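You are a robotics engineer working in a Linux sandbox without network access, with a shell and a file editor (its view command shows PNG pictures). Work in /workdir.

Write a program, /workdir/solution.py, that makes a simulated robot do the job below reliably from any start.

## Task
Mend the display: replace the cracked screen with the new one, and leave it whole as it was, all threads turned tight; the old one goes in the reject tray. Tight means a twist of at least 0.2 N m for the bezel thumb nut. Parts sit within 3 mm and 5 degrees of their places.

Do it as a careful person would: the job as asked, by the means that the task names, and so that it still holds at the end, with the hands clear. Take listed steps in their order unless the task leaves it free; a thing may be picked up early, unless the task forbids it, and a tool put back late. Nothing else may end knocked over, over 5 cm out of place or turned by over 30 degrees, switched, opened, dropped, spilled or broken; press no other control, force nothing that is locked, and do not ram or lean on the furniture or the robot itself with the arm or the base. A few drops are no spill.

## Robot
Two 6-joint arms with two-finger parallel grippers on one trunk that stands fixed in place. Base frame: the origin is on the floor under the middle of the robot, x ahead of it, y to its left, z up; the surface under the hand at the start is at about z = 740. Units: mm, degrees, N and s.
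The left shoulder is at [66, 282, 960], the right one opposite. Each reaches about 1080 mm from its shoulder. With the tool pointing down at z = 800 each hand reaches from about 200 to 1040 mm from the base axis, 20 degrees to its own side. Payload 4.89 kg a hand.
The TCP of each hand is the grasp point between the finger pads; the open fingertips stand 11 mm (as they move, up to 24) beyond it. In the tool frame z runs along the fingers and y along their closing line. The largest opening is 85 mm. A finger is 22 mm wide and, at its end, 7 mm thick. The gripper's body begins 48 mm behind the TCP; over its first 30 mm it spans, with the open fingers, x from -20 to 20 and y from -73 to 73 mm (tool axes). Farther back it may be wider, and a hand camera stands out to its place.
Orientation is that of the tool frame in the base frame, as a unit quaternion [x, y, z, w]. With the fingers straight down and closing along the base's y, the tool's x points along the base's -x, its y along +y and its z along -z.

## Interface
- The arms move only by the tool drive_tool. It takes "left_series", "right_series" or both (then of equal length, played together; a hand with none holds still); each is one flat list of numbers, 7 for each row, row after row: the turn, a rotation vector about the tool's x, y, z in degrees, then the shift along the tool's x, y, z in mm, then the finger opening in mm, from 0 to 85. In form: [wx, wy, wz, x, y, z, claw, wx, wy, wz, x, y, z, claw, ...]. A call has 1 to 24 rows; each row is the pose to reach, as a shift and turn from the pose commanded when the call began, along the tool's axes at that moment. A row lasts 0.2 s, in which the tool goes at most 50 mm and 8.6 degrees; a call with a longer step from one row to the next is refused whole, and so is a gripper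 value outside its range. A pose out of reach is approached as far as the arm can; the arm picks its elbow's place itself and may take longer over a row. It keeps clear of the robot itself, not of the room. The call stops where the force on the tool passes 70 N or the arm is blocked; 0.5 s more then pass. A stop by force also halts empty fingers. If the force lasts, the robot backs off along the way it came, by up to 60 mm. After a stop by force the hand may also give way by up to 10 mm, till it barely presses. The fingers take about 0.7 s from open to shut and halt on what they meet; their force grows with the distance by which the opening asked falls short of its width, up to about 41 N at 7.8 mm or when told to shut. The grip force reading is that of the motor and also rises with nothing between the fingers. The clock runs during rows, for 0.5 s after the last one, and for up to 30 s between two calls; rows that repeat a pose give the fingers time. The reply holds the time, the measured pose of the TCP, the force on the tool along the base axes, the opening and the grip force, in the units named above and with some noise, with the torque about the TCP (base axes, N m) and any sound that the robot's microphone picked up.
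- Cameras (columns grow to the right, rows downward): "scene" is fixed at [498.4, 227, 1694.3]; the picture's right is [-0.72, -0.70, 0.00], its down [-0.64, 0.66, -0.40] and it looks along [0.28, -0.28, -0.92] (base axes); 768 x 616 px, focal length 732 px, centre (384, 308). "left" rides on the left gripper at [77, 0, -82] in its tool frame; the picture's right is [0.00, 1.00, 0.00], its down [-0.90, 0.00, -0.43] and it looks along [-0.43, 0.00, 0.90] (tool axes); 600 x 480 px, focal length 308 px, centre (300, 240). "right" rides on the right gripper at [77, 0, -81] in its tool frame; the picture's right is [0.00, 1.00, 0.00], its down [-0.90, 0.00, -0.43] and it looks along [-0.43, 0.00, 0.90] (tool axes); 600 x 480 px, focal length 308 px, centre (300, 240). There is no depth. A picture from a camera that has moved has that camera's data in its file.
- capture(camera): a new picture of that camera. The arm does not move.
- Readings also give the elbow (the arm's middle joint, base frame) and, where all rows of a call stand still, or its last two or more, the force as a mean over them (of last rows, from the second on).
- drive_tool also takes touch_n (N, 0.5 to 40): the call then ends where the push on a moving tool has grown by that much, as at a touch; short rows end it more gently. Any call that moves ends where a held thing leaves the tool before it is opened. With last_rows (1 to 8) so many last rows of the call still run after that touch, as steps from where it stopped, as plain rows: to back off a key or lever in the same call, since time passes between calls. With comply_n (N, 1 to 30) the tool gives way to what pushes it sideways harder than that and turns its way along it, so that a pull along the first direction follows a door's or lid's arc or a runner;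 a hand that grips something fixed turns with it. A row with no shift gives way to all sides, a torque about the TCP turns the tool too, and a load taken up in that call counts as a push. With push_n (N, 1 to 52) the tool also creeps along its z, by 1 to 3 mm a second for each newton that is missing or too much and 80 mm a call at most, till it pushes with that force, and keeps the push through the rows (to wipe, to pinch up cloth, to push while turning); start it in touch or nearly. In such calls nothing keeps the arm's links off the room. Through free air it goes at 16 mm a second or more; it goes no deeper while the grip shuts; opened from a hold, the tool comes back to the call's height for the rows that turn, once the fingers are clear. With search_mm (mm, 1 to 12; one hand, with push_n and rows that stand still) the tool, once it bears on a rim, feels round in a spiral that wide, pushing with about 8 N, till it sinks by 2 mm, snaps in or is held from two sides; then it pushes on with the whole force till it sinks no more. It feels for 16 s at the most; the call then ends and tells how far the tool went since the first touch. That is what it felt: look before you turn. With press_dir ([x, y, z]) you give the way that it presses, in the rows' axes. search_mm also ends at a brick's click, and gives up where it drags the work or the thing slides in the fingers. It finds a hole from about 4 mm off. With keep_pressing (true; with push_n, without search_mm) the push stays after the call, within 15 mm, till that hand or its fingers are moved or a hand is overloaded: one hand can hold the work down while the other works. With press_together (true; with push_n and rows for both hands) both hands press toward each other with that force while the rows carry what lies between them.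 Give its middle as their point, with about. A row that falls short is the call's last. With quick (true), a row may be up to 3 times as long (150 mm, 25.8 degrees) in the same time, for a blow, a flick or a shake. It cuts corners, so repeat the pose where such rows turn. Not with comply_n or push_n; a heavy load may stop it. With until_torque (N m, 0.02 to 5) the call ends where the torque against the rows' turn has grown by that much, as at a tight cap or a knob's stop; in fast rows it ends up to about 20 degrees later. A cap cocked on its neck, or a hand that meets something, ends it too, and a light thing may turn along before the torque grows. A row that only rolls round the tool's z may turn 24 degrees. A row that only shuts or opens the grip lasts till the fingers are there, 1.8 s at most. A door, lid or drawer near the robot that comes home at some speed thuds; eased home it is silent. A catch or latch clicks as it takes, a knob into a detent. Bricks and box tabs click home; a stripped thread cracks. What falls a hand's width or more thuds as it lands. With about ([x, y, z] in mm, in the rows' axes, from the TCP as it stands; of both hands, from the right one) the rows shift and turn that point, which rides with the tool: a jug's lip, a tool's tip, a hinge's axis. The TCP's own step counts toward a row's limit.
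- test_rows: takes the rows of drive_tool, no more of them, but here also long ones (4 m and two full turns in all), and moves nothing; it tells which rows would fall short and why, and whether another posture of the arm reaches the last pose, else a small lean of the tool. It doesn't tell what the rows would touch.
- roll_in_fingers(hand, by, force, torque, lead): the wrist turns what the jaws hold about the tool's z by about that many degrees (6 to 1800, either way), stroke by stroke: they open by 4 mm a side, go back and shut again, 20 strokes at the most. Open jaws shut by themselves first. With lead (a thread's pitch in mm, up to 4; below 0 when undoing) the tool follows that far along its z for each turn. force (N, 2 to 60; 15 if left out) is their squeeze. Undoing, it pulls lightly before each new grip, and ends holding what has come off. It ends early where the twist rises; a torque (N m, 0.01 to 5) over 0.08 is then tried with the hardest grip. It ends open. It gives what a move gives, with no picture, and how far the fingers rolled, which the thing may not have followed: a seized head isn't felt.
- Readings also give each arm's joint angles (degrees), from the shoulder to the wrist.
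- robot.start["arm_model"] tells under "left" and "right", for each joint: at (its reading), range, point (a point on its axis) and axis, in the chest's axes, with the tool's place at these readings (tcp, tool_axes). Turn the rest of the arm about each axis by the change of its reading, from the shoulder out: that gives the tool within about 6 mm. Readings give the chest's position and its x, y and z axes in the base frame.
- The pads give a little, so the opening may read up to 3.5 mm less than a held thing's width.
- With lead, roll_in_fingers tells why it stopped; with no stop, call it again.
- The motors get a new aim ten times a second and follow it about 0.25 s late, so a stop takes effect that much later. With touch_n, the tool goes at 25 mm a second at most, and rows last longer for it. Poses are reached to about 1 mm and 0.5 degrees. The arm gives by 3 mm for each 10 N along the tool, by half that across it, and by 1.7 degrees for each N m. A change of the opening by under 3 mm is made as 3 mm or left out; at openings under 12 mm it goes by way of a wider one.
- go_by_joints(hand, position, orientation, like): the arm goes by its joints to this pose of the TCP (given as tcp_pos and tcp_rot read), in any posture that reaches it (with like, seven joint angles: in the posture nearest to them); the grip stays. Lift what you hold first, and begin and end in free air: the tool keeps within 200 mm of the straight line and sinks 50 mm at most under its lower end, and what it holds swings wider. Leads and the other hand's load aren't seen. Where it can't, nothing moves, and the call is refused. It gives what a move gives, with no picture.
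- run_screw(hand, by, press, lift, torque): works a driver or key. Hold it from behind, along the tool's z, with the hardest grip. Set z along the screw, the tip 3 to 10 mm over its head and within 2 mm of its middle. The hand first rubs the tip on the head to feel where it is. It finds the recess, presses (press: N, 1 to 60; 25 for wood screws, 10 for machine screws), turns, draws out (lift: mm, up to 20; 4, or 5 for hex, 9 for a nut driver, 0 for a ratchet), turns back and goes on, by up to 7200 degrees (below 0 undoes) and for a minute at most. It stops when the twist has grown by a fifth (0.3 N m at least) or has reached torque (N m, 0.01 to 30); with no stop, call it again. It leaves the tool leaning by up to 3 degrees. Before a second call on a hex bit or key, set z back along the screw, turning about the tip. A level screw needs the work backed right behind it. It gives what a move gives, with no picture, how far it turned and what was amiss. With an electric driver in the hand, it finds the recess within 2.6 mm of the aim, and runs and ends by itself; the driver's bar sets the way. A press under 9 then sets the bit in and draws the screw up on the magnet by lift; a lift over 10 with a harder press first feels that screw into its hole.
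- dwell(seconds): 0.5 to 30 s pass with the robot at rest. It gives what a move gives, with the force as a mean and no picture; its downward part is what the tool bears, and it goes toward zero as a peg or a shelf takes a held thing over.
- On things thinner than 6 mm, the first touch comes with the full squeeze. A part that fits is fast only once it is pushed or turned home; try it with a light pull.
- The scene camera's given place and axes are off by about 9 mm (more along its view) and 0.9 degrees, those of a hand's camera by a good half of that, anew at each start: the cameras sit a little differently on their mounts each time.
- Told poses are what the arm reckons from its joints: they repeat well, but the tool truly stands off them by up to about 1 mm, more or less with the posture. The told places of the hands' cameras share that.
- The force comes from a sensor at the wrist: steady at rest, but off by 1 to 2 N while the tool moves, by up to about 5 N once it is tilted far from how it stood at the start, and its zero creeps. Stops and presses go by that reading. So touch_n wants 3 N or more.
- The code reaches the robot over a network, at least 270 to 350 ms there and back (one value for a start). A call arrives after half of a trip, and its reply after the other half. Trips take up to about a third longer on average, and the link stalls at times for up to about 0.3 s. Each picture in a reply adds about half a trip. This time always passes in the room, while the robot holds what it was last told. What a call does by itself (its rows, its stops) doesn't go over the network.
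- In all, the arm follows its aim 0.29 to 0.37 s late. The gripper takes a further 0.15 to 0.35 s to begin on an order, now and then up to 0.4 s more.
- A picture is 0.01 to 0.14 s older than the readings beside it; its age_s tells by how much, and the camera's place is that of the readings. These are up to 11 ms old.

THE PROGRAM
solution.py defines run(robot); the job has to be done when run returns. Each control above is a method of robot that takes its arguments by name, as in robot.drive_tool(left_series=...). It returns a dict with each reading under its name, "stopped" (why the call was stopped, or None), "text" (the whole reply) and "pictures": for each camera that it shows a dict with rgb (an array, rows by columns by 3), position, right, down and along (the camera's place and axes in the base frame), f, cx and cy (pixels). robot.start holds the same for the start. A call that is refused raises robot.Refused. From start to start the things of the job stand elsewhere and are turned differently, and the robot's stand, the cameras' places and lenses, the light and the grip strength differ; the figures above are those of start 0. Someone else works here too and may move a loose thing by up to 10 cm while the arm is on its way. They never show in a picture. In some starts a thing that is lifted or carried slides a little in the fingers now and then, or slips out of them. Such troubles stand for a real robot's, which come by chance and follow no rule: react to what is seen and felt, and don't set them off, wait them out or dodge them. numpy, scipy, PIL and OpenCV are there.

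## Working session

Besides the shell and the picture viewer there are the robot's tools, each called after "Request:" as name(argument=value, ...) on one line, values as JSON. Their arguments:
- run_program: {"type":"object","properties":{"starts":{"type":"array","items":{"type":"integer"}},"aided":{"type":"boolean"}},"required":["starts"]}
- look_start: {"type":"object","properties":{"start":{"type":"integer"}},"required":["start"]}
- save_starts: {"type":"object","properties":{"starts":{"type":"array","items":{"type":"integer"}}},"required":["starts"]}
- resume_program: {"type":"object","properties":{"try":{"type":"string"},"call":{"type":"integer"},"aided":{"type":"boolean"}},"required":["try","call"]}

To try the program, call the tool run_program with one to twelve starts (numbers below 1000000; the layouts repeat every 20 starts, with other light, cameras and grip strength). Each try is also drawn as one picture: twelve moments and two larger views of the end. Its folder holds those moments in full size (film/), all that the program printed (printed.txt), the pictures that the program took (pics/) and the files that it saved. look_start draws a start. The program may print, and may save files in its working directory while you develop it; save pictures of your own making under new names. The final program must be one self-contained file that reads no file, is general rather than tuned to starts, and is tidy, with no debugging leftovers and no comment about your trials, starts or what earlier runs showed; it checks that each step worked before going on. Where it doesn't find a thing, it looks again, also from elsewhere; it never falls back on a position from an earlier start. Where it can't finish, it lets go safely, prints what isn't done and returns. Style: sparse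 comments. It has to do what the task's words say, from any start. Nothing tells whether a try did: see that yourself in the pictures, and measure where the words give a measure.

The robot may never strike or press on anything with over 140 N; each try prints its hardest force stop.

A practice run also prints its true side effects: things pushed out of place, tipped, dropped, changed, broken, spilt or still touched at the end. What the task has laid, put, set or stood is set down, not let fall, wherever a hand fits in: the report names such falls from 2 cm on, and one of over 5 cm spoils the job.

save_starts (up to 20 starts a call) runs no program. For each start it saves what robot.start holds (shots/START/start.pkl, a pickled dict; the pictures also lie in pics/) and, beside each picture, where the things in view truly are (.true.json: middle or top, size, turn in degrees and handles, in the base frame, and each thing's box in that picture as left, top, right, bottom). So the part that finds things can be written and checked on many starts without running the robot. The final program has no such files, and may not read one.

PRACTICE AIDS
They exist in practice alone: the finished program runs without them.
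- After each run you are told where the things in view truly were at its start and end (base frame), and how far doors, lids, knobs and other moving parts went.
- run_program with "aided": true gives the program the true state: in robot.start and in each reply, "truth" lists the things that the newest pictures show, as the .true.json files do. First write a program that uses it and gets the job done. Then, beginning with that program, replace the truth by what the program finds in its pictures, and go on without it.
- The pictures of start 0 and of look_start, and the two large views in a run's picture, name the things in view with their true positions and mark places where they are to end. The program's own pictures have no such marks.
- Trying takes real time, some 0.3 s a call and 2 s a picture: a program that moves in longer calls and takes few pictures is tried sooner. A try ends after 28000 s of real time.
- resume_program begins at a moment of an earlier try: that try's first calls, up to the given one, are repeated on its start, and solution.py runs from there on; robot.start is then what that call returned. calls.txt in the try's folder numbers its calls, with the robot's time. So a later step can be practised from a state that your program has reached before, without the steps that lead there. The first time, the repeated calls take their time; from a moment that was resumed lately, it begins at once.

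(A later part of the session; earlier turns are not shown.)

```bash
cd /workdir; f=runs/010_start2; a=$(grep -n "STEP left start_nut" $f/log.txt | cut -d: -f1); tail -n +$a $f/log.txt | sed 's/  */ /g; s/err \[[^]]*\]//; s/tilt 0\.[0-9]* F/F/' | grep -v "claw 38.0\|STATE" | cut -c1-230
```

```text
[269 636s] STEP left start_nut
[270 638s] l 3 claw 85 tcp [662.6 83.3 835.3]  h 89.8 F [-0.15 0.58 0.37] M [-0.08 -0.08 0.03] open 85.1 
[271 638s] spot stud #1 [662.2 160.1 797.1] yaw 89.94 tilt 0.00 sup 1.00 
[272 640s] l 5 claw 85 tcp [582.5 114.7 835.1]  h 89.8 F [-0.61 0.76 0.55] M [ 0. -0.05 0.03] open 85.1 
[273 640s] spot nut #1 [582.3 160.0 769.4] yaw 89.84 tilt 0.32 sup 0.82 TRUE [583.0, 160.0, 760.0] yaw 177.0 tilt 0 z [750.0, 770.0] 
[274 643s] l 4 claw 40 tcp [582.2 160.1 835.1]  h 89.9 F [-0.28 1.13 0.56] M [-0.07 -0.06 0.04] open 40.3 
[275 645s] l 3 claw 40 tcp [582.4 160.1 801.2]  h 89.8 F [ 0.2 0.55 -0.08] M [-0.07 -0.05 0.02] open 40.3 
[276 647s] l 8 {'touch_n': 5} claw 40 tcp [582. 159.9 778.7]  h 89.8 F [-0.4 0. 0.6] M [ 0.02 -0.07 0.02] open 40.3 
[277 649s] l 3 claw 40 tcp [582.1 159.9 778.7]  h 89.8 F [-0.34 0.27 0.56] M [-0.02 -0.03 0.02] open 40.3 
[278 651s] l 1 claw 0 tcp [582.1 159.9 778.8]  h 89.8 F [-0.25 0.25 0.73] M [-0.01 -0.06 0.01] open 26.0 
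[279 653s] l 6 claw 0 tcp [582.3 159.8 786.4]  h 89.8 F [-0.5 0.82 -0.08] M [-0.09 -0.09 0. ] open 26.0 
[280 654s] l 3 claw 0 tcp [582.3 159.8 786.4]  h 89.8 F [-0.54 0.74 -0.1 ] M [-0.05 -0.11 -0.01] open 26.0 
[281 656s] l 4 claw 0 tcp [582.2 159.9 812.1]  h 89.8 F [-0.34 0.96 0.23] M [-0.09 -0.04 0.02] open 26.0 
[282 659s] l 7 claw 0 tcp [662.4 160.2 834.2]  h 89.9 F [-0.46 0.46 0.06] M [-0.03 -0.1 -0.01] open 26.0 
[283 659s] spot nut #3 [662.8 159.4 824.8] yaw 89.78 tilt 0.49 sup 0.80 TRUE [663.0, 160.0, 816.0] yaw 177.0 tilt 0 z [806.0, 826.0] 
[283 659s] grip [-0.79 0.29 9.43] [0. 0. 0.]
[284 661s] l 2 {'touch_n': 4} claw 0 tcp [662.1 161.3 830.3]  h 89.8 F [-0.5 0.8 0.2] M [-0.11 -0.09 0.02] open 26.0 
[285 663s] l 3 claw 0 tcp [661.9 161.1 830.5]  h 89.8 F [-0.66 0.69 0.31] M [-0.07 -0.1 0.02] open 26.0 
[286 663s] spot nut #1 [662.3 160.4 821.1] yaw 89.78 tilt 0.49 sup 0.80 TRUE [662.0, 161.0, 812.0] yaw 177.0 tilt 0 z [802.0, 822.0] 
[286 663s] grip [-0.76 0.28 9.43] [0. 0. 0.]
[287 665s] l 3 claw 0 tcp [662. 161.3 829.3]  h 89.8 F [-0.37 1. 0.12] M [-0.16 -0.07 0.02] open 26.0 
[288 667s] l 11 {'touch_n': 3.5} claw 0 tcp [662. 161.4 826.6]  h 89.8 F [-0.3 0.7 0.8] M [-0.12 -0.09 0.03] open 26.0 stopped in row 5 (left hand): the force on the tool changed by as much as was asked; the commanded pose now li
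[288 667s] lowered: above by 5.79
[289 668s] l 3 claw 0 tcp [662.2 161.2 829.7]  h 89.8 F [-0.33 0.93 0.33] M [-0.09 -0.04 0.03] open 26.0 
[290 670s] l 3 claw 0 tcp [662.2 161.2 829.7]  h 89.8 F [-0.28 0.9 0.23] M [-0.13 -0.02 0.01] open 26.0 
[291 670s] spot nut #5 [662.6 160.5 820.3] yaw 89.79 tilt 0.48 sup 0.73 TRUE [662.0, 161.0, 811.0] yaw 177.0 tilt 0 z [801.0, 821.0] 
[291 670s] grip [-0.73 0.29 9.43] [0. 0. 0.]
[292 673s] l 3 claw 0 tcp [662.2 161.2 829.7]  h 89.8 F [-0.27 0.89 0.25] M [-0.09 -0.05 0.02] open 26.0 
[293 675s] l 11 {'touch_n': 3.5} claw 0 tcp [661.4 160.3 824.4]  h 89.9 F [ 0.5 -0.1 0. ] M [-0.09 -0.06 0.02] open 26.0 stopped in row 7 (left hand): the force on the tool changed by as much as was asked; the commanded pose now l
[293 675s] lowered: above by 3.59
[294 677s] l 3 claw 0 tcp [660.8 160.6 827.6]  h 89.8 F [-0.35 0.21 0.17] M [-0.03 -0.07 0.02] open 26.0 
[295 678s] l 3 claw 0 tcp [660.8 160.6 827.6]  h 89.8 F [-0.38 0.23 0.15] M [-0.01 -0.08 0.02] open 26.0 
[296 678s] spot nut #5 [661.2 159.9 818.2] yaw 89.80 tilt 0.47 sup 0.73 TRUE [661.0, 161.0, 809.0] yaw 177.0 tilt 0 z [799.0, 819.0] 
[296 678s] grip [-0.68 0.33 9.43] [0. 0. 0.]
[297 681s] l 3 claw 0 tcp [662.7 160.9 829.1]  h 89.8 F [-0.45 0.29 0.1 ] M [-0.06 -0.05 0.01] open 26.0 
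[298 683s] l 11 {'touch_n': 3.5} claw 0 tcp [662.6 161. 826.7]  h 89.8 F [0.3 0.3 1.1] M [-0.03 0.03 0.02] open 26.0 stopped in row 6 (left hand): the force on the tool changed by as much as was asked; the commanded pose now li
[298 683s] lowered: above by 5.89
[299 685s] l 3 claw 0 tcp [662.4 161.1 829.5]  h 89.8 F [0.02 0.46 0.47] M [-0.03 -0.01 0.03] open 26.0 
[300 686s] l 3 claw 0 tcp [662.4 161.1 829.5]  h 89.8 F [0.06 0.48 0.41] M [-0.02 0. 0.03] open 26.0 
[301 686s] spot nut #5 [662.7 160.4 820.1] yaw 89.77 tilt 0.49 sup 0.73 TRUE [663.0, 161.0, 811.0] yaw 177.0 tilt 0 z [801.0, 821.0] 
[301 686s] grip [-0.76 0.27 9.43] [0. 0. 0.]
[302 690s] l 3 claw 0 tcp [661.4 161.6 828.6]  h 89.8 F [ 0.03 0.52 -0.05] M [-0.01 -0.02 0.04] open 26.0 
[303 691s] l 11 {'touch_n': 3.5} claw 0 tcp [661.5 161.6 826.8]  h 89.8 F [0.3 0.5 0.9] M [-0.07 0. 0.05] open 26.0 stopped in row 5 (left hand): the force on the tool changed by as much as was asked; the commanded pose now li
[303 691s] lowered: above by 5.99
[304 693s] l 3 claw 0 tcp [661.7 161.5 829.5]  h 89.8 F [-0.76 0.85 0.09] M [-0.08 -0.1 0.03] open 26.0 
[305 695s] l 3 claw 0 tcp [661.7 161.5 829.5]  h 89.8 F [-0.73 0.9 -0.02] M [-0.1 -0.09 0.02] open 26.0 
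[306 695s] spot nut #5 [662.1 160.8 820.1] yaw 89.77 tilt 0.49 sup 0.73 TRUE [662.0, 162.0, 811.0] yaw 177.0 tilt 0 z [801.0, 821.0] 
[306 695s] grip [-0.7 0.29 9.43] [0. 0. 0.]
[307 698s] l 3 claw 0 tcp [662. 160.1 828.5]  h 89.8 F [-0.4 0.61 0.02] M [-0.03 -0.07 0.03] open 26.0 
[308 700s] l 11 {'touch_n': 3.5} claw 0 tcp [661.8 159.9 820. ]  h 89.8 F [-0.2 -0.1 0.7] M [-0.06 -0.04 0.03] open 26.0 stopped in row 10 (left hand): the force on the tool changed by as much as was asked; the commanded pose now 
[308 700s] lowered: above by -0.81
[308 700s] STEP left tighten
[311 707s] l 1 claw 0 tcp [662.1 160.3 819.9]  h 333.3 F [-0.36 -0.27 0.54] M [-0.11 -0.01 0.02] open 25.5 
[312 711s] l 14 {'until_torque': 0.15} claw 0 tcp [662.2 160.2 819.2]  h 3.4 F [-0.2 0.2 0.4] M [-0.02 -0.06 0.05] open 25.5 
[315 719s] l 1 claw 0 tcp [661.9 160.2 819.1]  h 333.4 F [0.16 0.55 0.13] M [-0.09 0.01 0.03] open 25.5 
[316 722s] l 14 {'until_torque': 0.15} claw 0 tcp [661.9 160. 817.9]  h 3.6 F [-0.3 0.8 0.5] M [-0.05 -0.07 0.05] open 25.5 
[319 730s] l 1 claw 0 tcp [661.7 160.3 818.6]  h 333.4 F [-0.05 -0.04 0.52] M [ 0.07 -0.04 0.03] open 25.5 
[320 734s] l 14 {'until_torque': 0.15} claw 0 tcp [661.5 160.2 817.6]  h 3.7 F [ 0.1 -0.3 0.6] M [0.02 0.03 0.06] open 25.5 
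[323 741s] l 1 claw 0 tcp [661.6 160.4 817.5]  h 333.5 F [-0.76 -0.94 0.37] M [-0.02 -0.05 0.06] open 25.5 
[324 745s] l 14 {'until_torque': 0.15} claw 0 tcp [661.8 160.3 816.4]  h 3.6 F [-0.4 0.5 0.7] M [-0.01 -0.04 0.05] open 25.5 
[327 752s] l 1 claw 0 tcp [661.8 160.4 816.2]  h 333.4 F [-0.41 0.28 0.11] M [-0.19 -0.02 0.03] open 25.5 
[328 756s] l 14 {'until_torque': 0.15} claw 0 tcp [661.7 160. 815.5]  h 3.4 F [-0.5 0.5 0.6] M [ 0.02 -0.05 0.05] open 25.5 
[331 763s] l 1 claw 0 tcp [661.6 160. 815.4]  h 333.4 F [0.03 0.88 0.41] M [-0.11 -0.02 0.02] open 25.5 
[332 767s] l 14 {'until_torque': 0.15} claw 0 tcp [661.7 160.4 814.3]  h 3.6 F [-0.9 0.2 0. ] M [-0.06 -0.09 0.03] open 25.5 
[335 775s] l 1 claw 0 tcp [661.8 160.2 814.4]  h 333.3 F [-0.23 0.44 0.01] M [-0.02 -0.06 0.02] open 25.5 
[336 781s] l 24 {'until_torque': 0.3} claw 0 tcp [662.1 160.3 814.2]  h 250.9 F [-0.2 0.1 0.1] M [ 0.03 -0.06 0.03] open 25.5 
[337 786s] l 24 {'until_torque': 0.3} claw 0 tcp [662.3 160.3 814.1]  h 168.5 F [-0.6 0.2 0.5] M [ 0.02 -0.09 0.04] open 25.5 
[338 792s] l 24 {'until_torque': 0.3} claw 0 tcp [662.1 160.1 813.8]  h 86.1 F [-0.2 0.4 0.3] M [-0.03 -0.05 0.07] open 25.5 
[339 798s] l 24 {'until_torque': 0.3} claw 0 tcp [662.4 160.1 813.6]  h 3.6 F [-0.2 1.1 0.2] M [-0.11 -0.05 0.05] open 25.5 
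[342 806s] l 1 claw 0 tcp [662.1 160.1 814.8]  h 333.3 F [-0.55 0.82 0.55] M [-0.03 -0.09 0.02] open 25.5 
[343 812s] l 24 {'until_torque': 0.3} claw 0 tcp [662.2 160.3 814.6]  h 251.1 F [-0.2 1. 0.2] M [-0.09 -0.04 0.14] open 25.5 
[344 817s] l 24 {'until_torque': 0.3} claw 0 tcp [662.2 160.4 814.5]  h 205.6 F [-1. 1.4 0.5] M [-0.13 -0.12 -0.13] open 25.5 stopped in row 14 (left hand): the torque grew by the amount asked; the commanded pose is now the measur
[347 823s] l 12 claw 85 tcp [493.3 405.6 948.5]  h 179.9 F [-0.6 0.93 0.06] M [-0.05 0.06 0.04] open 85.1 
[347 823s] STEP right start_nut
[348 827s] r 14 claw 85 tcp [663.1 67.7 835.6]  h 270.1 F [-0.19 0.64 0.79] M [ 0. -0.14 -0.01] open 84.8 
[349 827s] spot stud #1 [662.4 -8.0 798.0] yaw 89.93 tilt 0.00 sup 1.00 
[350 830s] r 5 claw 85 tcp [584. 36.7 835.8]  h 270.0 F [-0.71 0.18 0.79] M [-0.08 -0.02 0. ] open 84.8 
[351 830s] spot nut #1 [583.6 -9.3 770.5] yaw 270.08 tilt 0.11 sup 1.00 TRUE [583.0, -10.0, 760.0] yaw -39.0 tilt 0 z [750.0, 770.0] 
[352 833s] r 4 claw 40 tcp [583. -9.4 835.5]  h 270.1 F [-0.55 0.27 0.83] M [-0.09 -0.06 0.01] open 40.0 
[353 834s] r 3 claw 40 tcp [583.5 -9.1 802.3]  h 270.1 F [-0.15 0.43 0.78] M [-0.08 -0.11 0. ] open 40.0 
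[354 837s] r 8 {'touch_n': 5} claw 40 tcp [583.4 -9.4 780.1]  h 270.1 F [-0.5 0.1 1. ] M [-0.03 -0.08 0.01] open 40.0 
[355 839s] r 3 claw 40 tcp [583.5 -9.4 780.2]  h 270.1 F [-0.57 0.12 1.09] M [-0.02 -0.09 0.01] open 40.0 
[356 841s] r 1 claw 0 tcp [583.5 -9.4 780.1]  h 270.1 F [-0.55 0.13 1.13] M [-0.01 -0.13 0.01] open 25.5 
[357 843s] r 6 claw 0 tcp [583.8 -9.1 788. ]  h 270.1 F [-0.7 0.15 0.16] M [-0.04 -0.12 0. ] open 25.5 
[358 844s] r 3 claw 0 tcp [583.8 -9.2 788. ]  h 270.1 F [-0.75 0.21 0.11] M [-0.06 -0.12 0. ] open 25.5 
[359 846s] r 4 claw 0 tcp [583.6 -9.5 813.1]  h 270.1 F [-0.81 0.34 0.47] M [-0.06 -0.07 -0.01] open 25.5 
[360 849s] r 7 claw 0 tcp [661.8 -7.9 835.5]  h 270.1 F [-0.61 0.27 0.55] M [-0.04 -0.11 -0.01] open 25.5 
[361 849s] spot nut #1 [661.7 -6.9 825.9] yaw 270.05 tilt 0.14 sup 0.81 TRUE [662.0, -8.0, 815.0] yaw -39.0 tilt 1 z [805.0, 826.0] 
[361 849s] grip [-1.02 0.03 9.63] [0. 0. 0.]
[362 851s] r 2 {'touch_n': 4} claw 0 tcp [662.8 -8.2 831.6]  h 270.0 F [-0.6 0.2 0.7] M [-0.04 -0.09 0.01] open 25.5 
[363 853s] r 3 claw 0 tcp [662.7 -8.2 831.5]  h 270.0 F [-0.54 0.2 0.76] M [-0.06 -0.08 0. ] open 25.5 
[364 853s] spot nut #1 [662.6 -7.2 821.9] yaw 270.06 tilt 0.14 sup 0.81 TRUE [663.0, -9.0, 811.0] yaw -39.0 tilt 1 z [801.0, 821.0] 
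[364 853s] grip [-1.03 0.04 9.63] [0. 0. 0.]
[365 855s] r 3 claw 0 tcp [662.2 -9.4 830.4]  h 270.1 F [-0.56 0.29 0.78] M [-0.07 -0.09 0.01] open 25.5 
[366 857s] r 11 {'touch_n': 3.5} claw 0 tcp [662.3 -9.2 828.1]  h 270.1 F [-0.4 0.2 1.2] M [-0.04 -0.09 0. ] open 25.5 stopped in row 5 (right hand): the force on the tool changed by as much as was asked; the commanded pose now l
[366 857s] lowered: above by 6.18
[367 858s] r 3 claw 0 tcp [662.2 -9.4 831.2]  h 270.1 F [-0.57 0.05 0.52] M [-0.03 -0.13 0. ] open 25.5 
[368 860s] r 3 claw 0 tcp [662.2 -9.4 831.2]  h 270.1 F [-0.53 0.03 0.46] M [-0.04 -0.08 0. ] open 25.5 
[369 860s] spot nut #1 [662.1 -8.4 821.6] yaw 270.05 tilt 0.13 sup 0.81 TRUE [662.0, -9.0, 811.0] yaw -39.0 tilt 0 z [801.0, 821.0] 
[369 860s] grip [-1. 0.04 9.63] [0. 0. 0.]
[370 862s] r 3 claw 0 tcp [662.6 -8.2 830. ]  h 270.0 F [-0.44 0.15 0.52] M [-0.03 -0.1 0. ] open 25.5 
[371 865s] r 11 {'touch_n': 3.5} claw 0 tcp [662.5 -8.8 821.9]  h 270.0 F [-1. 0.1 0.7] M [-0.03 -0.16 0. ] open 25.5 stopped in row 9 (right hand): the force on the tool changed by as much as was asked; the commanded pose now l
[371 865s] lowered: above by -0.02
[371 865s] STEP right tighten
[374 870s] r 1 claw 0 tcp [663. -8.9 822.1]  h 368.7 F [-0.7 0.29 1.26] M [ 0.02 -0.09 -0.01] open 25.5 
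[375 876s] r 14 {'until_torque': 0.15} claw 0 tcp [663.3 -9.1 821.1]  h 52.5 F [-0.6 0.4 1. ] M [ 0. -0.11 -0.12] open 25.2 stopped in row 14 (right hand): the torque grew by the amount asked; the commanded pose is now the measure
[378 884s] r 18 claw 85 tcp [ 494.7 -256. 949.8]  h 180.2 F [-0.6 -0.04 0.88] M [-0.07 -0.06 0. ] open 85.1 
```

View /workdir/runs/010_start2/film.png

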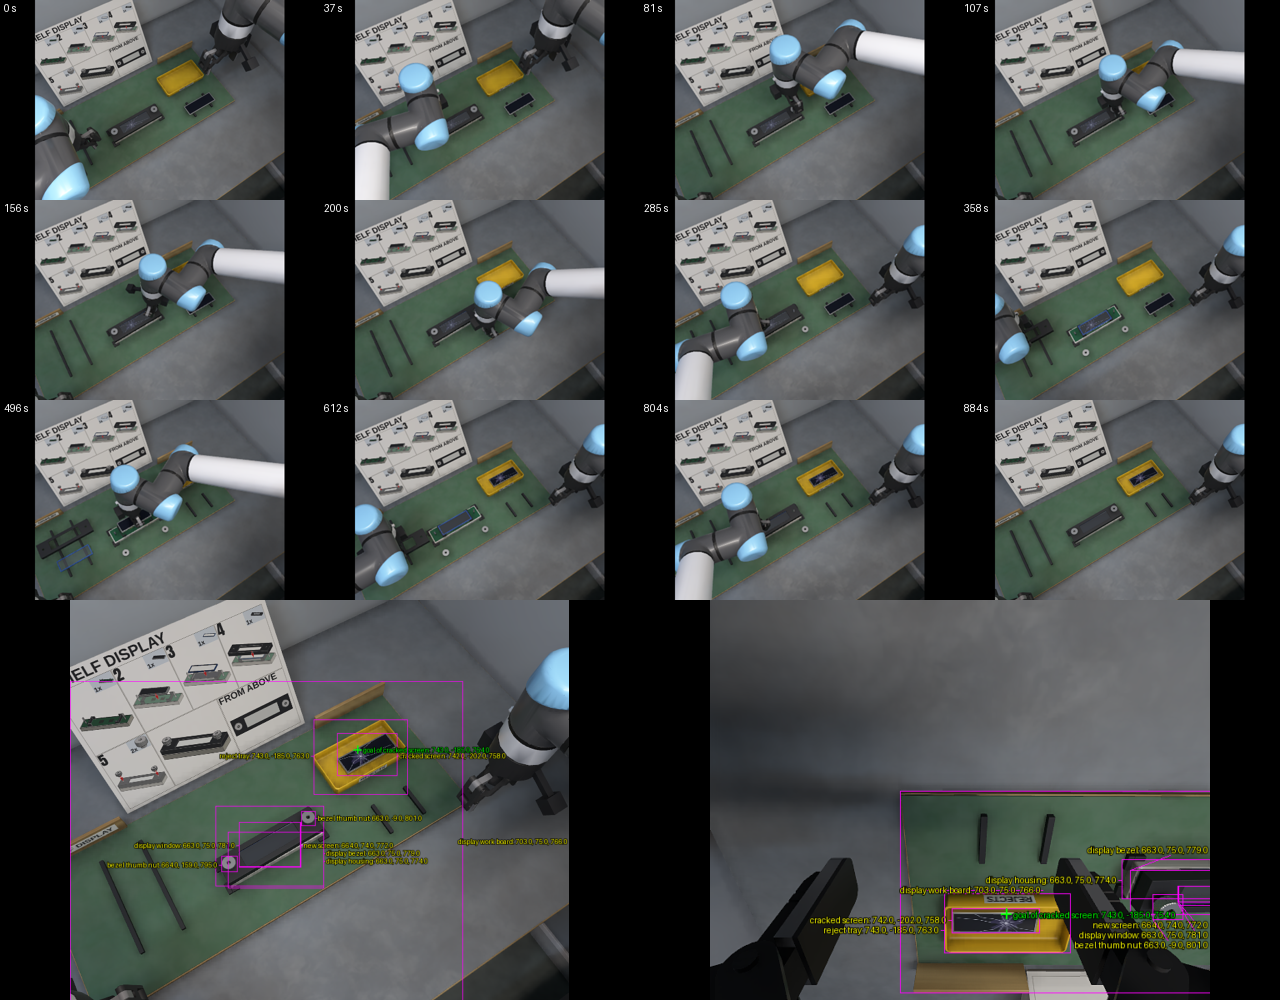

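```bash
cd /workdir; ls; ls dev runs; wc -l dev/*.py; cat dev/vision.py
```

```text
dev
pics
runs
shots
solution.py
start0
tbl.py
dev:
arm.py
brief.sh
build.py
calls.sh
crop.py
debug.py
dims.py
job.py
lib0.py
m0.npy
meas.py
mont.py
t1.py
t10.py
t2.py
t3.py
t4.py
t5.py
t6.py
t7.py
t8.py
t9.py
util.py
vision.py
vision_old.py

runs:
002_start0
003_start0
004_start0
005_start0
006_start0
007_start0
007_start3
007_start5
008_start0
008_start14
009_start0
009_start14
009_start9
010_start0
010_start1
010_start14
010_start2
010_start3
010_start9
  138 dev/arm.py
   18 dev/build.py
   16 dev/crop.py
  104 dev/debug.py
   24 dev/dims.py
  400 dev/job.py
   35 dev/lib0.py
   19 dev/meas.py
    8 dev/mont.py
   12 dev/t1.py
   11 dev/t10.py
   15 dev/t2.py
   19 dev/t3.py
   24 dev/t4.py
    7 dev/t5.py
   40 dev/t6.py
   26 dev/t7.py
   25 dev/t8.py
   17 dev/t9.py
   27 dev/util.py
  395 dev/vision.py
  331 dev/vision_old.py
 1711 total
"""Replace the cracked screen of the shelf display. Units: mm, degrees, N."""
import cv2
import numpy as np
from scipy.optimize import least_squares
from scipy.spatial.transform import Rotation as Rot

# Heights above the work board.
PCB_TOP, SCREEN_TOP, WINDOW_TOP, BEZEL_TOP, STUD_TOP, NUT_TOP = 18, 27, 32, 36, 48, 56
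CRADLE_TOP, RAIL_TOP, TRAY_FLOOR, TRAY_RIM = 32, 9, 4, 26
CLEAR = NUT_TOP + 6
BOARD_Z = 750.0
STUD = 84.0
PITCH, THREAD, PILOT, TIGHT = 1.0, 6.4, 5.7, 0.3
STROKE, NUT_GAP = 330.0, 38.0
SEARCH = [(0, 0), (0, 0.6), (0, -0.6), (0.6, 0), (-0.6, 0), (0.8, 0.8), (-0.8, -0.8), (0.8, -0.8), (-0.8, 0.8)]

UP = np.array([0.0, 0.0, 1.0])
FREE = (6, 6, 6, 3, 3, 4)
LEVEL = (6, 6, 0.001, 0.001, 0.001, 4)
ROUND = (6, 6, 0.001, 0.001, 0.001, 0.001)
FLIP = Rot.from_euler("x", 180, degrees=True)


class Failed(Exception):
    """The job cannot go on."""


class Retry(Exception):
    """The step has to begin again by looking for its part."""


# ---------------------------------------------------------------- geometry

class Pose:
    def __init__(self, p, R):
        self.p, self.R = np.array(p, float), R

    def __mul__(self, other):
        return Pose(self.at(other.p), self.R * other.R)

    def inv(self):
        return Pose(-self.R.inv().apply(self.p), self.R.inv())

    def at(self, points):
        return np.asarray(points, float) @ self.R.as_matrix().T + self.p

    def nudged(self, step):
        return self * Pose(step[:3], Rot.from_rotvec(step[3:], degrees=True))

    def shifted(self, x=0.0, y=0.0, z=0.0):
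        return Pose(self.at([x, y, z]), self.R)

    def raised(self, height):
        return Pose(self.p + UP * height, self.R)

    def at_height(self, z):
        return self.raised(z - self.p[2])

    def facing(self, heading):
        """The same pose of a symmetric part, its x axis nearest to the heading."""
        return self if abs(wrap(self.yaw - heading)) <= 90 else self.nudged([0, 0, 0, 0, 0, 180])

    @property
    def yaw(self):
        x = self.R.apply([1, 0, 0])
        return np.degrees(np.arctan2(x[1], x[0])) % 360

    @property
    def tilt(self):
        return np.degrees(np.arccos(min(1.0, abs(self.R.apply(UP)[2]))))


def wrap(angle):
    return (angle + 180) % 360 - 180


def flat(p, yaw):
    return Pose(p, Rot.from_euler("z", yaw, degrees=True))


def hanging(p, heading):
    """A tool pose with the fingers down and the camera toward the heading."""
    return Pose(p, flat(p, heading).R * FLIP)


def apart(a, b):
    return np.linalg.norm((a.p - b.p)[:2])


def box(xs, ys, zs):
    return np.array([(x, y, z) for x in xs for y in ys for z in zs], float)


def tip(opening):
    """How far the fingertips stand beyond the TCP."""
    return np.sqrt(57.15 ** 2 - (opening / 2 - 5.7) ** 2) - 33.15


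# ---------------------------------------------------------------- part models

BOARD_RGB = np.array([62.0, 95.0, 72.0])
LIGHT = np.array([1.0, 1.0, 1.0]) / 3
GREEN = np.array([-0.5, 1.0, -0.5])
BLUE = np.array([-0.5, -0.5, 1.0])
PALE = np.array([0.15, 0.15, 0.7])
RED = np.array([1.0, 0.0, 0.0])
BLACK = -GREEN - [0.0, 0.5, 0.0]
ANY = np.zeros(3)


def line(a, b, out, tint, drop=0.0, step=2.5):
    """Edge points: place, outward normal, the colour that falls off outward, depth of the side face."""
    n = max(2, int(np.linalg.norm(np.subtract(b, a)) / step) + 1)
    return np.column_stack([np.linspace(a, b, n), np.tile([*out, *tint, drop], (n, 1))])


def frame(length, width, z, tint, drop=0.0, hole=False, corner=2.5, at=(0, 0)):
    l, w, s = length / 2, width / 2, -1 if hole else 1
    sides = [line((corner - l, k * w, z), (l - corner, k * w, z), (0, k * s, 0), tint, drop) for k in (-1, 1)]
    ends = [line((k * l, corner - w, z), (k * l, w - corner, z), (k * s, 0, 0), tint, drop, 1.2) for k in (-1, 1)]
    return np.vstack(sides + ends) + np.r_[at, np.zeros(8)]


def circle(x, z, radius, tint, n=40):
    a = np.arange(n) * 2 * np.pi / n
    out = np.column_stack([np.cos(a), np.sin(a), np.zeros(n)])
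    return np.column_stack([out * radius + [x, 0, z], out, np.tile([*tint, 0.0], (n, 1))])


class Kind:
    """A part, with its origin in the middle of its top face and x along its length.

    zones are bands (from, to, feature, weight) round its outline, for the coarse search.
    """

    def __init__(self, name, size, edges, zones=(), bite=0.0, least=0.7, slack=FREE, round_=False, pair=0.0):
        self.name, self.edges, self.zones, self.round, self.pair = name, np.vstack(edges), zones, round_, pair
        self.length, self.width, self.height = size
        self.bite, self.least, self.sure, self.slack = bite, least, least + 0.2, slack

    def distance(self, u, v):
        if self.round:
            return np.hypot(u, v) - self.width / 2
        return np.maximum(np.abs(u) - self.length / 2, np.abs(np.abs(v) - self.pair) - self.width / 2)

    def corners(self, margin=0.0):
        l, w = self.length / 2 + margin, self.width / 2 + margin
        return box((-l, l), (-w, w), (0, -self.height))


def nut_edges(x, z):
    return [circle(x, z, 12.5, ANY), circle(x, z, 3.6, -LIGHT, 20)]


BEZEL_EDGES = [frame(204.6, 55.6, 0, BLACK, 15.3), frame(117, 34, 0, -LIGHT, 3, hole=True)]
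HOLE_EDGES = [circle(k * STUD, 0, 4.0, ANY, 32) for k in (-1, 1)]
BEZEL_ZONES = [(-9, -1, "green", -0.4), (-9, -1, "light", -0.2), (4, 14, "green", 0.4)]
RIM_EDGES = [frame(197.9, 49, 1.5, -RED, corner=4)] + [
    line((k * 66, -20, 14.3), (k * 66, 20, 14.3), (k, 0, 0), BLACK, 12.8, 1.2) for k in (-1, 1)]
PAD_EDGES = [frame(18.2, 2.2, 1.5, RED, corner=0.8, at=(x, y)) for x in (-21, 21) for y in (-8, -2, 2, 8)]
WALL_EDGES = [line((k * 63.15, -18, 14.3), (k * 63.15, 18, 14.3), (-k, 0, 0), BLACK, 12.8, 1.2) for k in (-1, 1)]

DISPLAY = Kind("display", (204, 55, 17), BEZEL_EDGES + nut_edges(STUD, 20) + nut_edges(-STUD, 20), BEZEL_ZONES,
               least=0.45)
BEZEL = Kind("bezel", (204, 55, 17), BEZEL_EDGES + HOLE_EDGES, BEZEL_ZONES, bite=12.5, least=0.45)
HOUSING = Kind("housing", (204, 55, 18), RIM_EDGES, least=0.45, slack=LEVEL)
EMPTY_HOUSING = Kind("empty housing", (204, 55, 18), RIM_EDGES + PAD_EDGES + WALL_EDGES, least=0.45, slack=LEVEL)
WINDOW = Kind("window", (125, 42, 5),
              [frame(125, 42.2, 1.3, BLUE, 3.3), frame(119, 35.9, 1.3, BLUE, 0.6, hole=True)],
              [(-4, 1, "blue", 0.6), (-16, -7, "blue", -0.2), (5, 12, "blue", -0.2)], bite=3.7)
SCREEN = Kind("screen", (125, 42, 9), [frame(125.2, 42, 0, PALE), frame(119.7, 36.2, 0, LIGHT, hole=True)],
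              [(-3.5, 0.5, "light", 0.5), (-14, -5, "light", -0.4), (-21, -5, "green", -0.2)], bite=6.0)
NUT = Kind("nut", (26, 26, 20), nut_edges(0, 0),
           [(-8, -1, "green", -0.4), (3, 9, "green", 0.4), (-8, -2, "light", 0.2), (-13, -10, "light", -0.2)],
           bite=14.0, least=0.55, slack=ROUND, round_=True)
STUD_END = Kind("stud", (6, 6, 30), [circle(0, 0, 2.1, LIGHT, 24)],
                [(-3, -0.8, "light", 0.6), (0.5, 4, "light", -0.6)], least=0.6, slack=ROUND, round_=True)
TRAY = Kind("tray", (180, 95, 26), [frame(180, 95, 0, -BLUE, corner=12)],
            [(-14, -2, "yellow", 0.5), (-48, -14, "yellow", 0.2), (5, 16, "yellow", -0.3)], least=0.4, slack=LEVEL)
RAILS = Kind("rails", (200, 8, 9), [frame(200, 8, 0, BLACK, 9, corner=1, at=(0, y)) for y in (-38.5, 38.5)],
             [(-4, 0, "green", -0.5), (7, 16, "green", 0.5)], least=0.3, slack=LEVEL, pair=38.5)


# ---------------------------------------------------------------- vision

def camera_pose(picture):
    axes = np.column_stack([picture[k] for k in ("right", "down", "along")])
    return Pose(picture["position"], Rot.from_matrix(axes))


class View:
    """A picture, white-balanced on the green board, with its camera's corrected pose."""

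    def __init__(self, picture, told=None, fix=np.zeros(6)):
        self.told = told or camera_pose(picture)
        self.camera = self.told.nudged(fix)
        self.f = picture["f"]
        self.centre = np.array([picture["cx"], picture["cy"]]) - 0.5
        rgb = np.asarray(picture["rgb"], np.float32)
        r, g, b = cv2.blur(rgb, (5, 5)).transpose(2, 0, 1)
        board = (g > 1.18 * r) & (g > 1.06 * b) & (g > 35)
        if board.mean() > 0.01:
            rgb = rgb * (BOARD_RGB / np.median(rgb[board], axis=0)).astype(np.float32)
        self.rgb = rgb
        self.clear = np.ones(rgb.shape[:2], np.float32)

    def project(self, points, camera=None):
        camera = camera or self.camera
        q = (points - camera.p) @ camera.R.as_matrix()
        return q[..., :2] / np.maximum(q[..., 2:], 1.0) * self.f + self.centre

    def hide(self, corners):
        hull = cv2.convexHull(self.project(corners).clip(-3000, 3000).round().astype(np.int32))
        cv2.fillConvexPoly(self.clear, hull, 0.0)

    def hide_gripper(self, tool, opening):
        w, t = opening / 2, tip(opening)
        for k in (-1, 1):
            finger = np.vstack([box((-12, 12), (k * w, k * (w + 9)), (t + 1, t - 40)),
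                                box((-14, 14), (k * w, k * (w + 22)), (t - 30, t - 60))])
            links = np.vstack([box((-20, 20), (k * (w + 2), k * (w + 30)), (t - 42, t - 60)),
                               box((-20, 20), (k * 20, k * 76), (-55,))])
            self.hide(tool.at(finger))
            self.hide(tool.at(links))
        self.hide(tool.at(box((-20, 20), (-45, 45), (-55, -62))))

    def sees(self, pixels):
        return sample(self.clear, pixels[None])[0] > 0.99

    def from_above(self, pose, half, step):
        """Colour features on a grid in the pose's plane, zero where it is not seen."""
        u, v = (np.arange(-(h // step), h // step + 1) * step for h in half)
        pixels = self.project(pose.at(np.stack(np.meshgrid(u, v, [0.0], indexing="ij"), -1)[:, :, 0]))
        rgb = sample(cv2.GaussianBlur(self.rgb, (0, 0), 0.7), pixels)
        seen = sample(self.clear, pixels) > 0.99
        light = rgb.mean(2) + 10
        green, blue = rgb @ GREEN / light, rgb @ BLUE / light
        features = {"light": np.clip(np.log(light / 86) / 0.5, -1, 1),
                    "green": np.tanh((green - 0.13) / 0.07) * (blue > -0.5) - (blue <= -0.5),
                    "blue": np.tanh((blue - 0.3) / 0.12),
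                    "yellow": np.tanh((-blue - 0.5) / 0.15),
                    "grey": light, "seen": 1.0}
        return {name: (image * seen).astype(np.float32) for name, image in features.items()}


def sample(image, pixels):
    return cv2.remap(image, pixels.astype(np.float32), None, cv2.INTER_LINEAR)


def candidates(view, kind, near, radius, turn, count=4):
    """The best coarse matches (score, pose) within a radius and a turn of a level pose."""
    step = min(2.0, kind.width / 12) if kind.round else 2.0
    size = int((np.hypot(kind.length, kind.width + 2 * kind.pair) / 2 + 16) / step)
    span = int(radius / step)
    half = (span + size + 0.5) * step
    features = view.from_above(flat(near.p, 0), (half, half), step)
    x, y = np.mgrid[-size:size + 1, -size:size + 1] * step
    yaws = near.yaw + (np.zeros(1) if kind.round else np.arange(-(turn // 3), turn // 3 + 1) * 3)
    scores = []
    for yaw in np.radians(yaws):
        d = kind.distance(x * np.cos(yaw) + y * np.sin(yaw), y * np.cos(yaw) - x * np.sin(yaw))
        kernels = {}
        for low, high, feature, weight in kind.zones:
            zone = (d >= low) & (d <= high)
            kernels[feature] = kernels.get(feature, 0) + zone * weight / zone.sum()
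        scores.append(sum(cv2.matchTemplate(features[f], k.astype(np.float32), cv2.TM_CCORR)
                          for f, k in kernels.items()))
    best, which = np.max(scores, 0), np.argmax(scores, 0)
    found = []
    for _ in range(count):
        i, j = np.unravel_index(best.argmax(), best.shape)
        found.append((best[i, j], flat(near.p + [(i - span) * step, (j - span) * step, 0], yaws[which[i, j]])))
        cv2.circle(best, (int(j), int(i)), int(12 / step), -9.0, -1)
    return found


def find_edges(view, pose, edges, reach):
    """For each model point, the best matching edge within reach pixels across it."""
    points, out, tint = edges[:, :3].copy(), edges[:, 3:6], edges[:, 6:9]
    points[:, 2] -= edges[:, 9] * (((pose.inv().at(view.camera.p) - points) * out).sum(1) > 0)
    pixels = view.project(pose.at(points))
    along = view.project(pose.at(points + np.cross(UP, out))) - pixels
    along /= np.linalg.norm(along, axis=1, keepdims=True) + 1e-9
    normal = along[:, ::-1] * [1, -1]
    normal *= np.sign(((view.project(pose.at(points + out)) - pixels) * normal).sum(1))[:, None]
    s = np.arange(-reach - 1, reach + 1.01, 0.5)
    track = pixels[:, None] + s[:, None] * normal[:, None]
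    colours = sum(sample(view.rgb, track + k * along[:, None]) for k in (-1.2, 0, 1.2)) / 3
    fall = colours[:, :-2] - colours[:, 2:]
    slope = np.where(tint.any(1)[:, None], (fall * tint[:, None]).sum(2), np.linalg.norm(fall, axis=2) * 0.6)
    s, inner = s[2:-2], slope[:, 1:-1]
    is_peak = (inner >= slope[:, :-2]) & (inner >= slope[:, 2:]) & (inner > 3)
    peaks = inner * is_peak * (sample(view.clear, track[:, 2:-2]) > 0.99)
    best = (np.sqrt(peaks) * (1 - 0.5 * (s / reach) ** 2)).argmax(1)
    rows = np.arange(len(points))
    a, b, c = (slope[rows, best + k] for k in range(3))
    offset = s[best] + 0.25 * (a - c) / np.minimum(a - 2 * b + c, -1e-6)
    seen = view.sees(pixels - 2 * normal) & view.sees(pixels + 2 * normal)
    return (points, normal, pixels + offset[:, None] * normal), seen, seen & (peaks[rows, best] > 0)


class Fit(Pose):
    """A fitted pose, with the edges that it rests on and their share of those in sight."""

    def __init__(self, pose, view, edges, support):
        super().__init__(pose.p, pose.R)
        self.view, self.edges, self.support = view, edges, support


def misses(view, pose, edges, camera=None):
    points, normal, pixels = edges
    return ((view.project(pose.at(points), camera) - pixels) * normal).sum(1)


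def softened(r, scale):
    return np.sign(r) * np.sqrt(np.log1p((r / scale) ** 2)) * scale


def fit(view, kind, guess, slack=None, reaches=(8, 5, 3, 2)):
    """Pull the part's edges onto the picture; slack says how far each of its six freedoms may go."""
    slack = np.array(slack or kind.slack, float)
    step = np.zeros(6)
    for reach in reaches:
        edges, seen, hit = find_edges(view, guess.nudged(step), kind.edges, reach)
        step = least_squares(
            lambda x: np.r_[softened(misses(view, guess.nudged(x), edges)[hit], reach / 4), x / slack],
            step, x_scale=np.minimum(slack, 1), max_nfev=20).x
    pose = guess.nudged(step)
    good = hit & (np.abs(misses(view, pose, edges)) < 1.2)
    ends = np.abs(kind.edges[:, 3]) > 0.7
    support = min(good[k].sum() / max(seen[k].sum(), 0.3 * k.sum()) for k in (ends, ~ends))
    result = Fit(pose, view, [e[good] for e in edges], support)
    result.dbg = (edges[0], seen, good, kind)  # DEBUG
    return result


def best_fit(view, kind, guesses, plausible=lambda pose: True):
    """The first sure fit from these guesses, else the best fair one, else None."""
    best = None
    for guess in guesses:
        found = fit(view, kind, guess)
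        if found.support > (best.support if best else kind.least) and plausible(found):
            best = found
        if best and best.support > kind.sure:
            break
    return best


def guesses_round(view, kind, near, radius, turn, heights):
    """Poses to start a fit from: where the part is expected, coarse matches, then these tipped."""
    yield near
    matches = [match for z in heights for match in candidates(view, kind, flat(near.p, near.yaw).at_height(z), radius, turn)]
    matches.sort(key=lambda match: apart(match[1], near) / 1000 - match[0])
    poses = [pose for score, pose in matches if score > 0.15]
    yield from poses[:8]
    if kind.slack is FREE:
        for roll, pitch in ((0, 10), (0, -10), (0, 22), (0, -22), (25, 0), (-25, 0), (15, 12), (-15, 12), (15, -12), (-15, -12)):
            yield from (pose.nudged([0, 0, 0, roll, pitch, 0]) for pose in poses[:4])


def spot(view, kind, near, radius, turn, heights=None, plausible=lambda pose: True):
    return best_fit(view, kind, guesses_round(view, kind, near, radius, turn, heights or [near.p[2]]), plausible)


def levelled(found, kind, heights, tolerance=2.2):
    """The fit again with the part level, if it lies at one of these heights."""
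    z = min(heights, key=lambda z: abs(z - found.p[2]))
    if kind.slack is not FREE or found.tilt > 1.8 or abs(z - found.p[2]) > tolerance:
        return found
    camera = found.view.camera.p
    p = camera + (found.p - camera) * (z - camera[2]) / (found.p[2] - camera[2])
    level = fit(found.view, kind, flat(p, found.yaw), LEVEL, (5, 3, 2))
    return level if level.support > found.support - 0.3 else found


def calibrate(fits, guess):
    """The camera correction with which all fits of one part agree, and the part's pose."""
    slack = np.array([20, 20, 0.01, 0.1, 0.1, 5, 8, 8, 8, 1.5, 1.5, 1.5])

    def cost(x):
        r = [misses(f.view, guess.nudged(x[:6]), f.edges, f.view.told.nudged(x[6:])) for f in fits]
        return np.r_[softened(np.concatenate(r), scale), x / slack]

    x = np.zeros(12)
    for scale in (20, 0.6):
        x = least_squares(cost, x, x_scale=np.minimum(slack, 1)).x
    return x[6:], guess.nudged(x[:6]), np.median(np.abs(cost(x)))


def crack_share(view, screen):
    """The share of a screen's face that thin bright lines cover."""
    face = view.from_above(screen, (52, 14), 0.5)
    seen = cv2.erode(face["seen"], np.ones((9, 9))) > 0
    ridges = cv2.morphologyEx(face["grey"], cv2.MORPH_TOPHAT, np.ones((7, 7)))
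    return ((ridges > 25) & seen).sum() / max(seen.sum(), 1)
```

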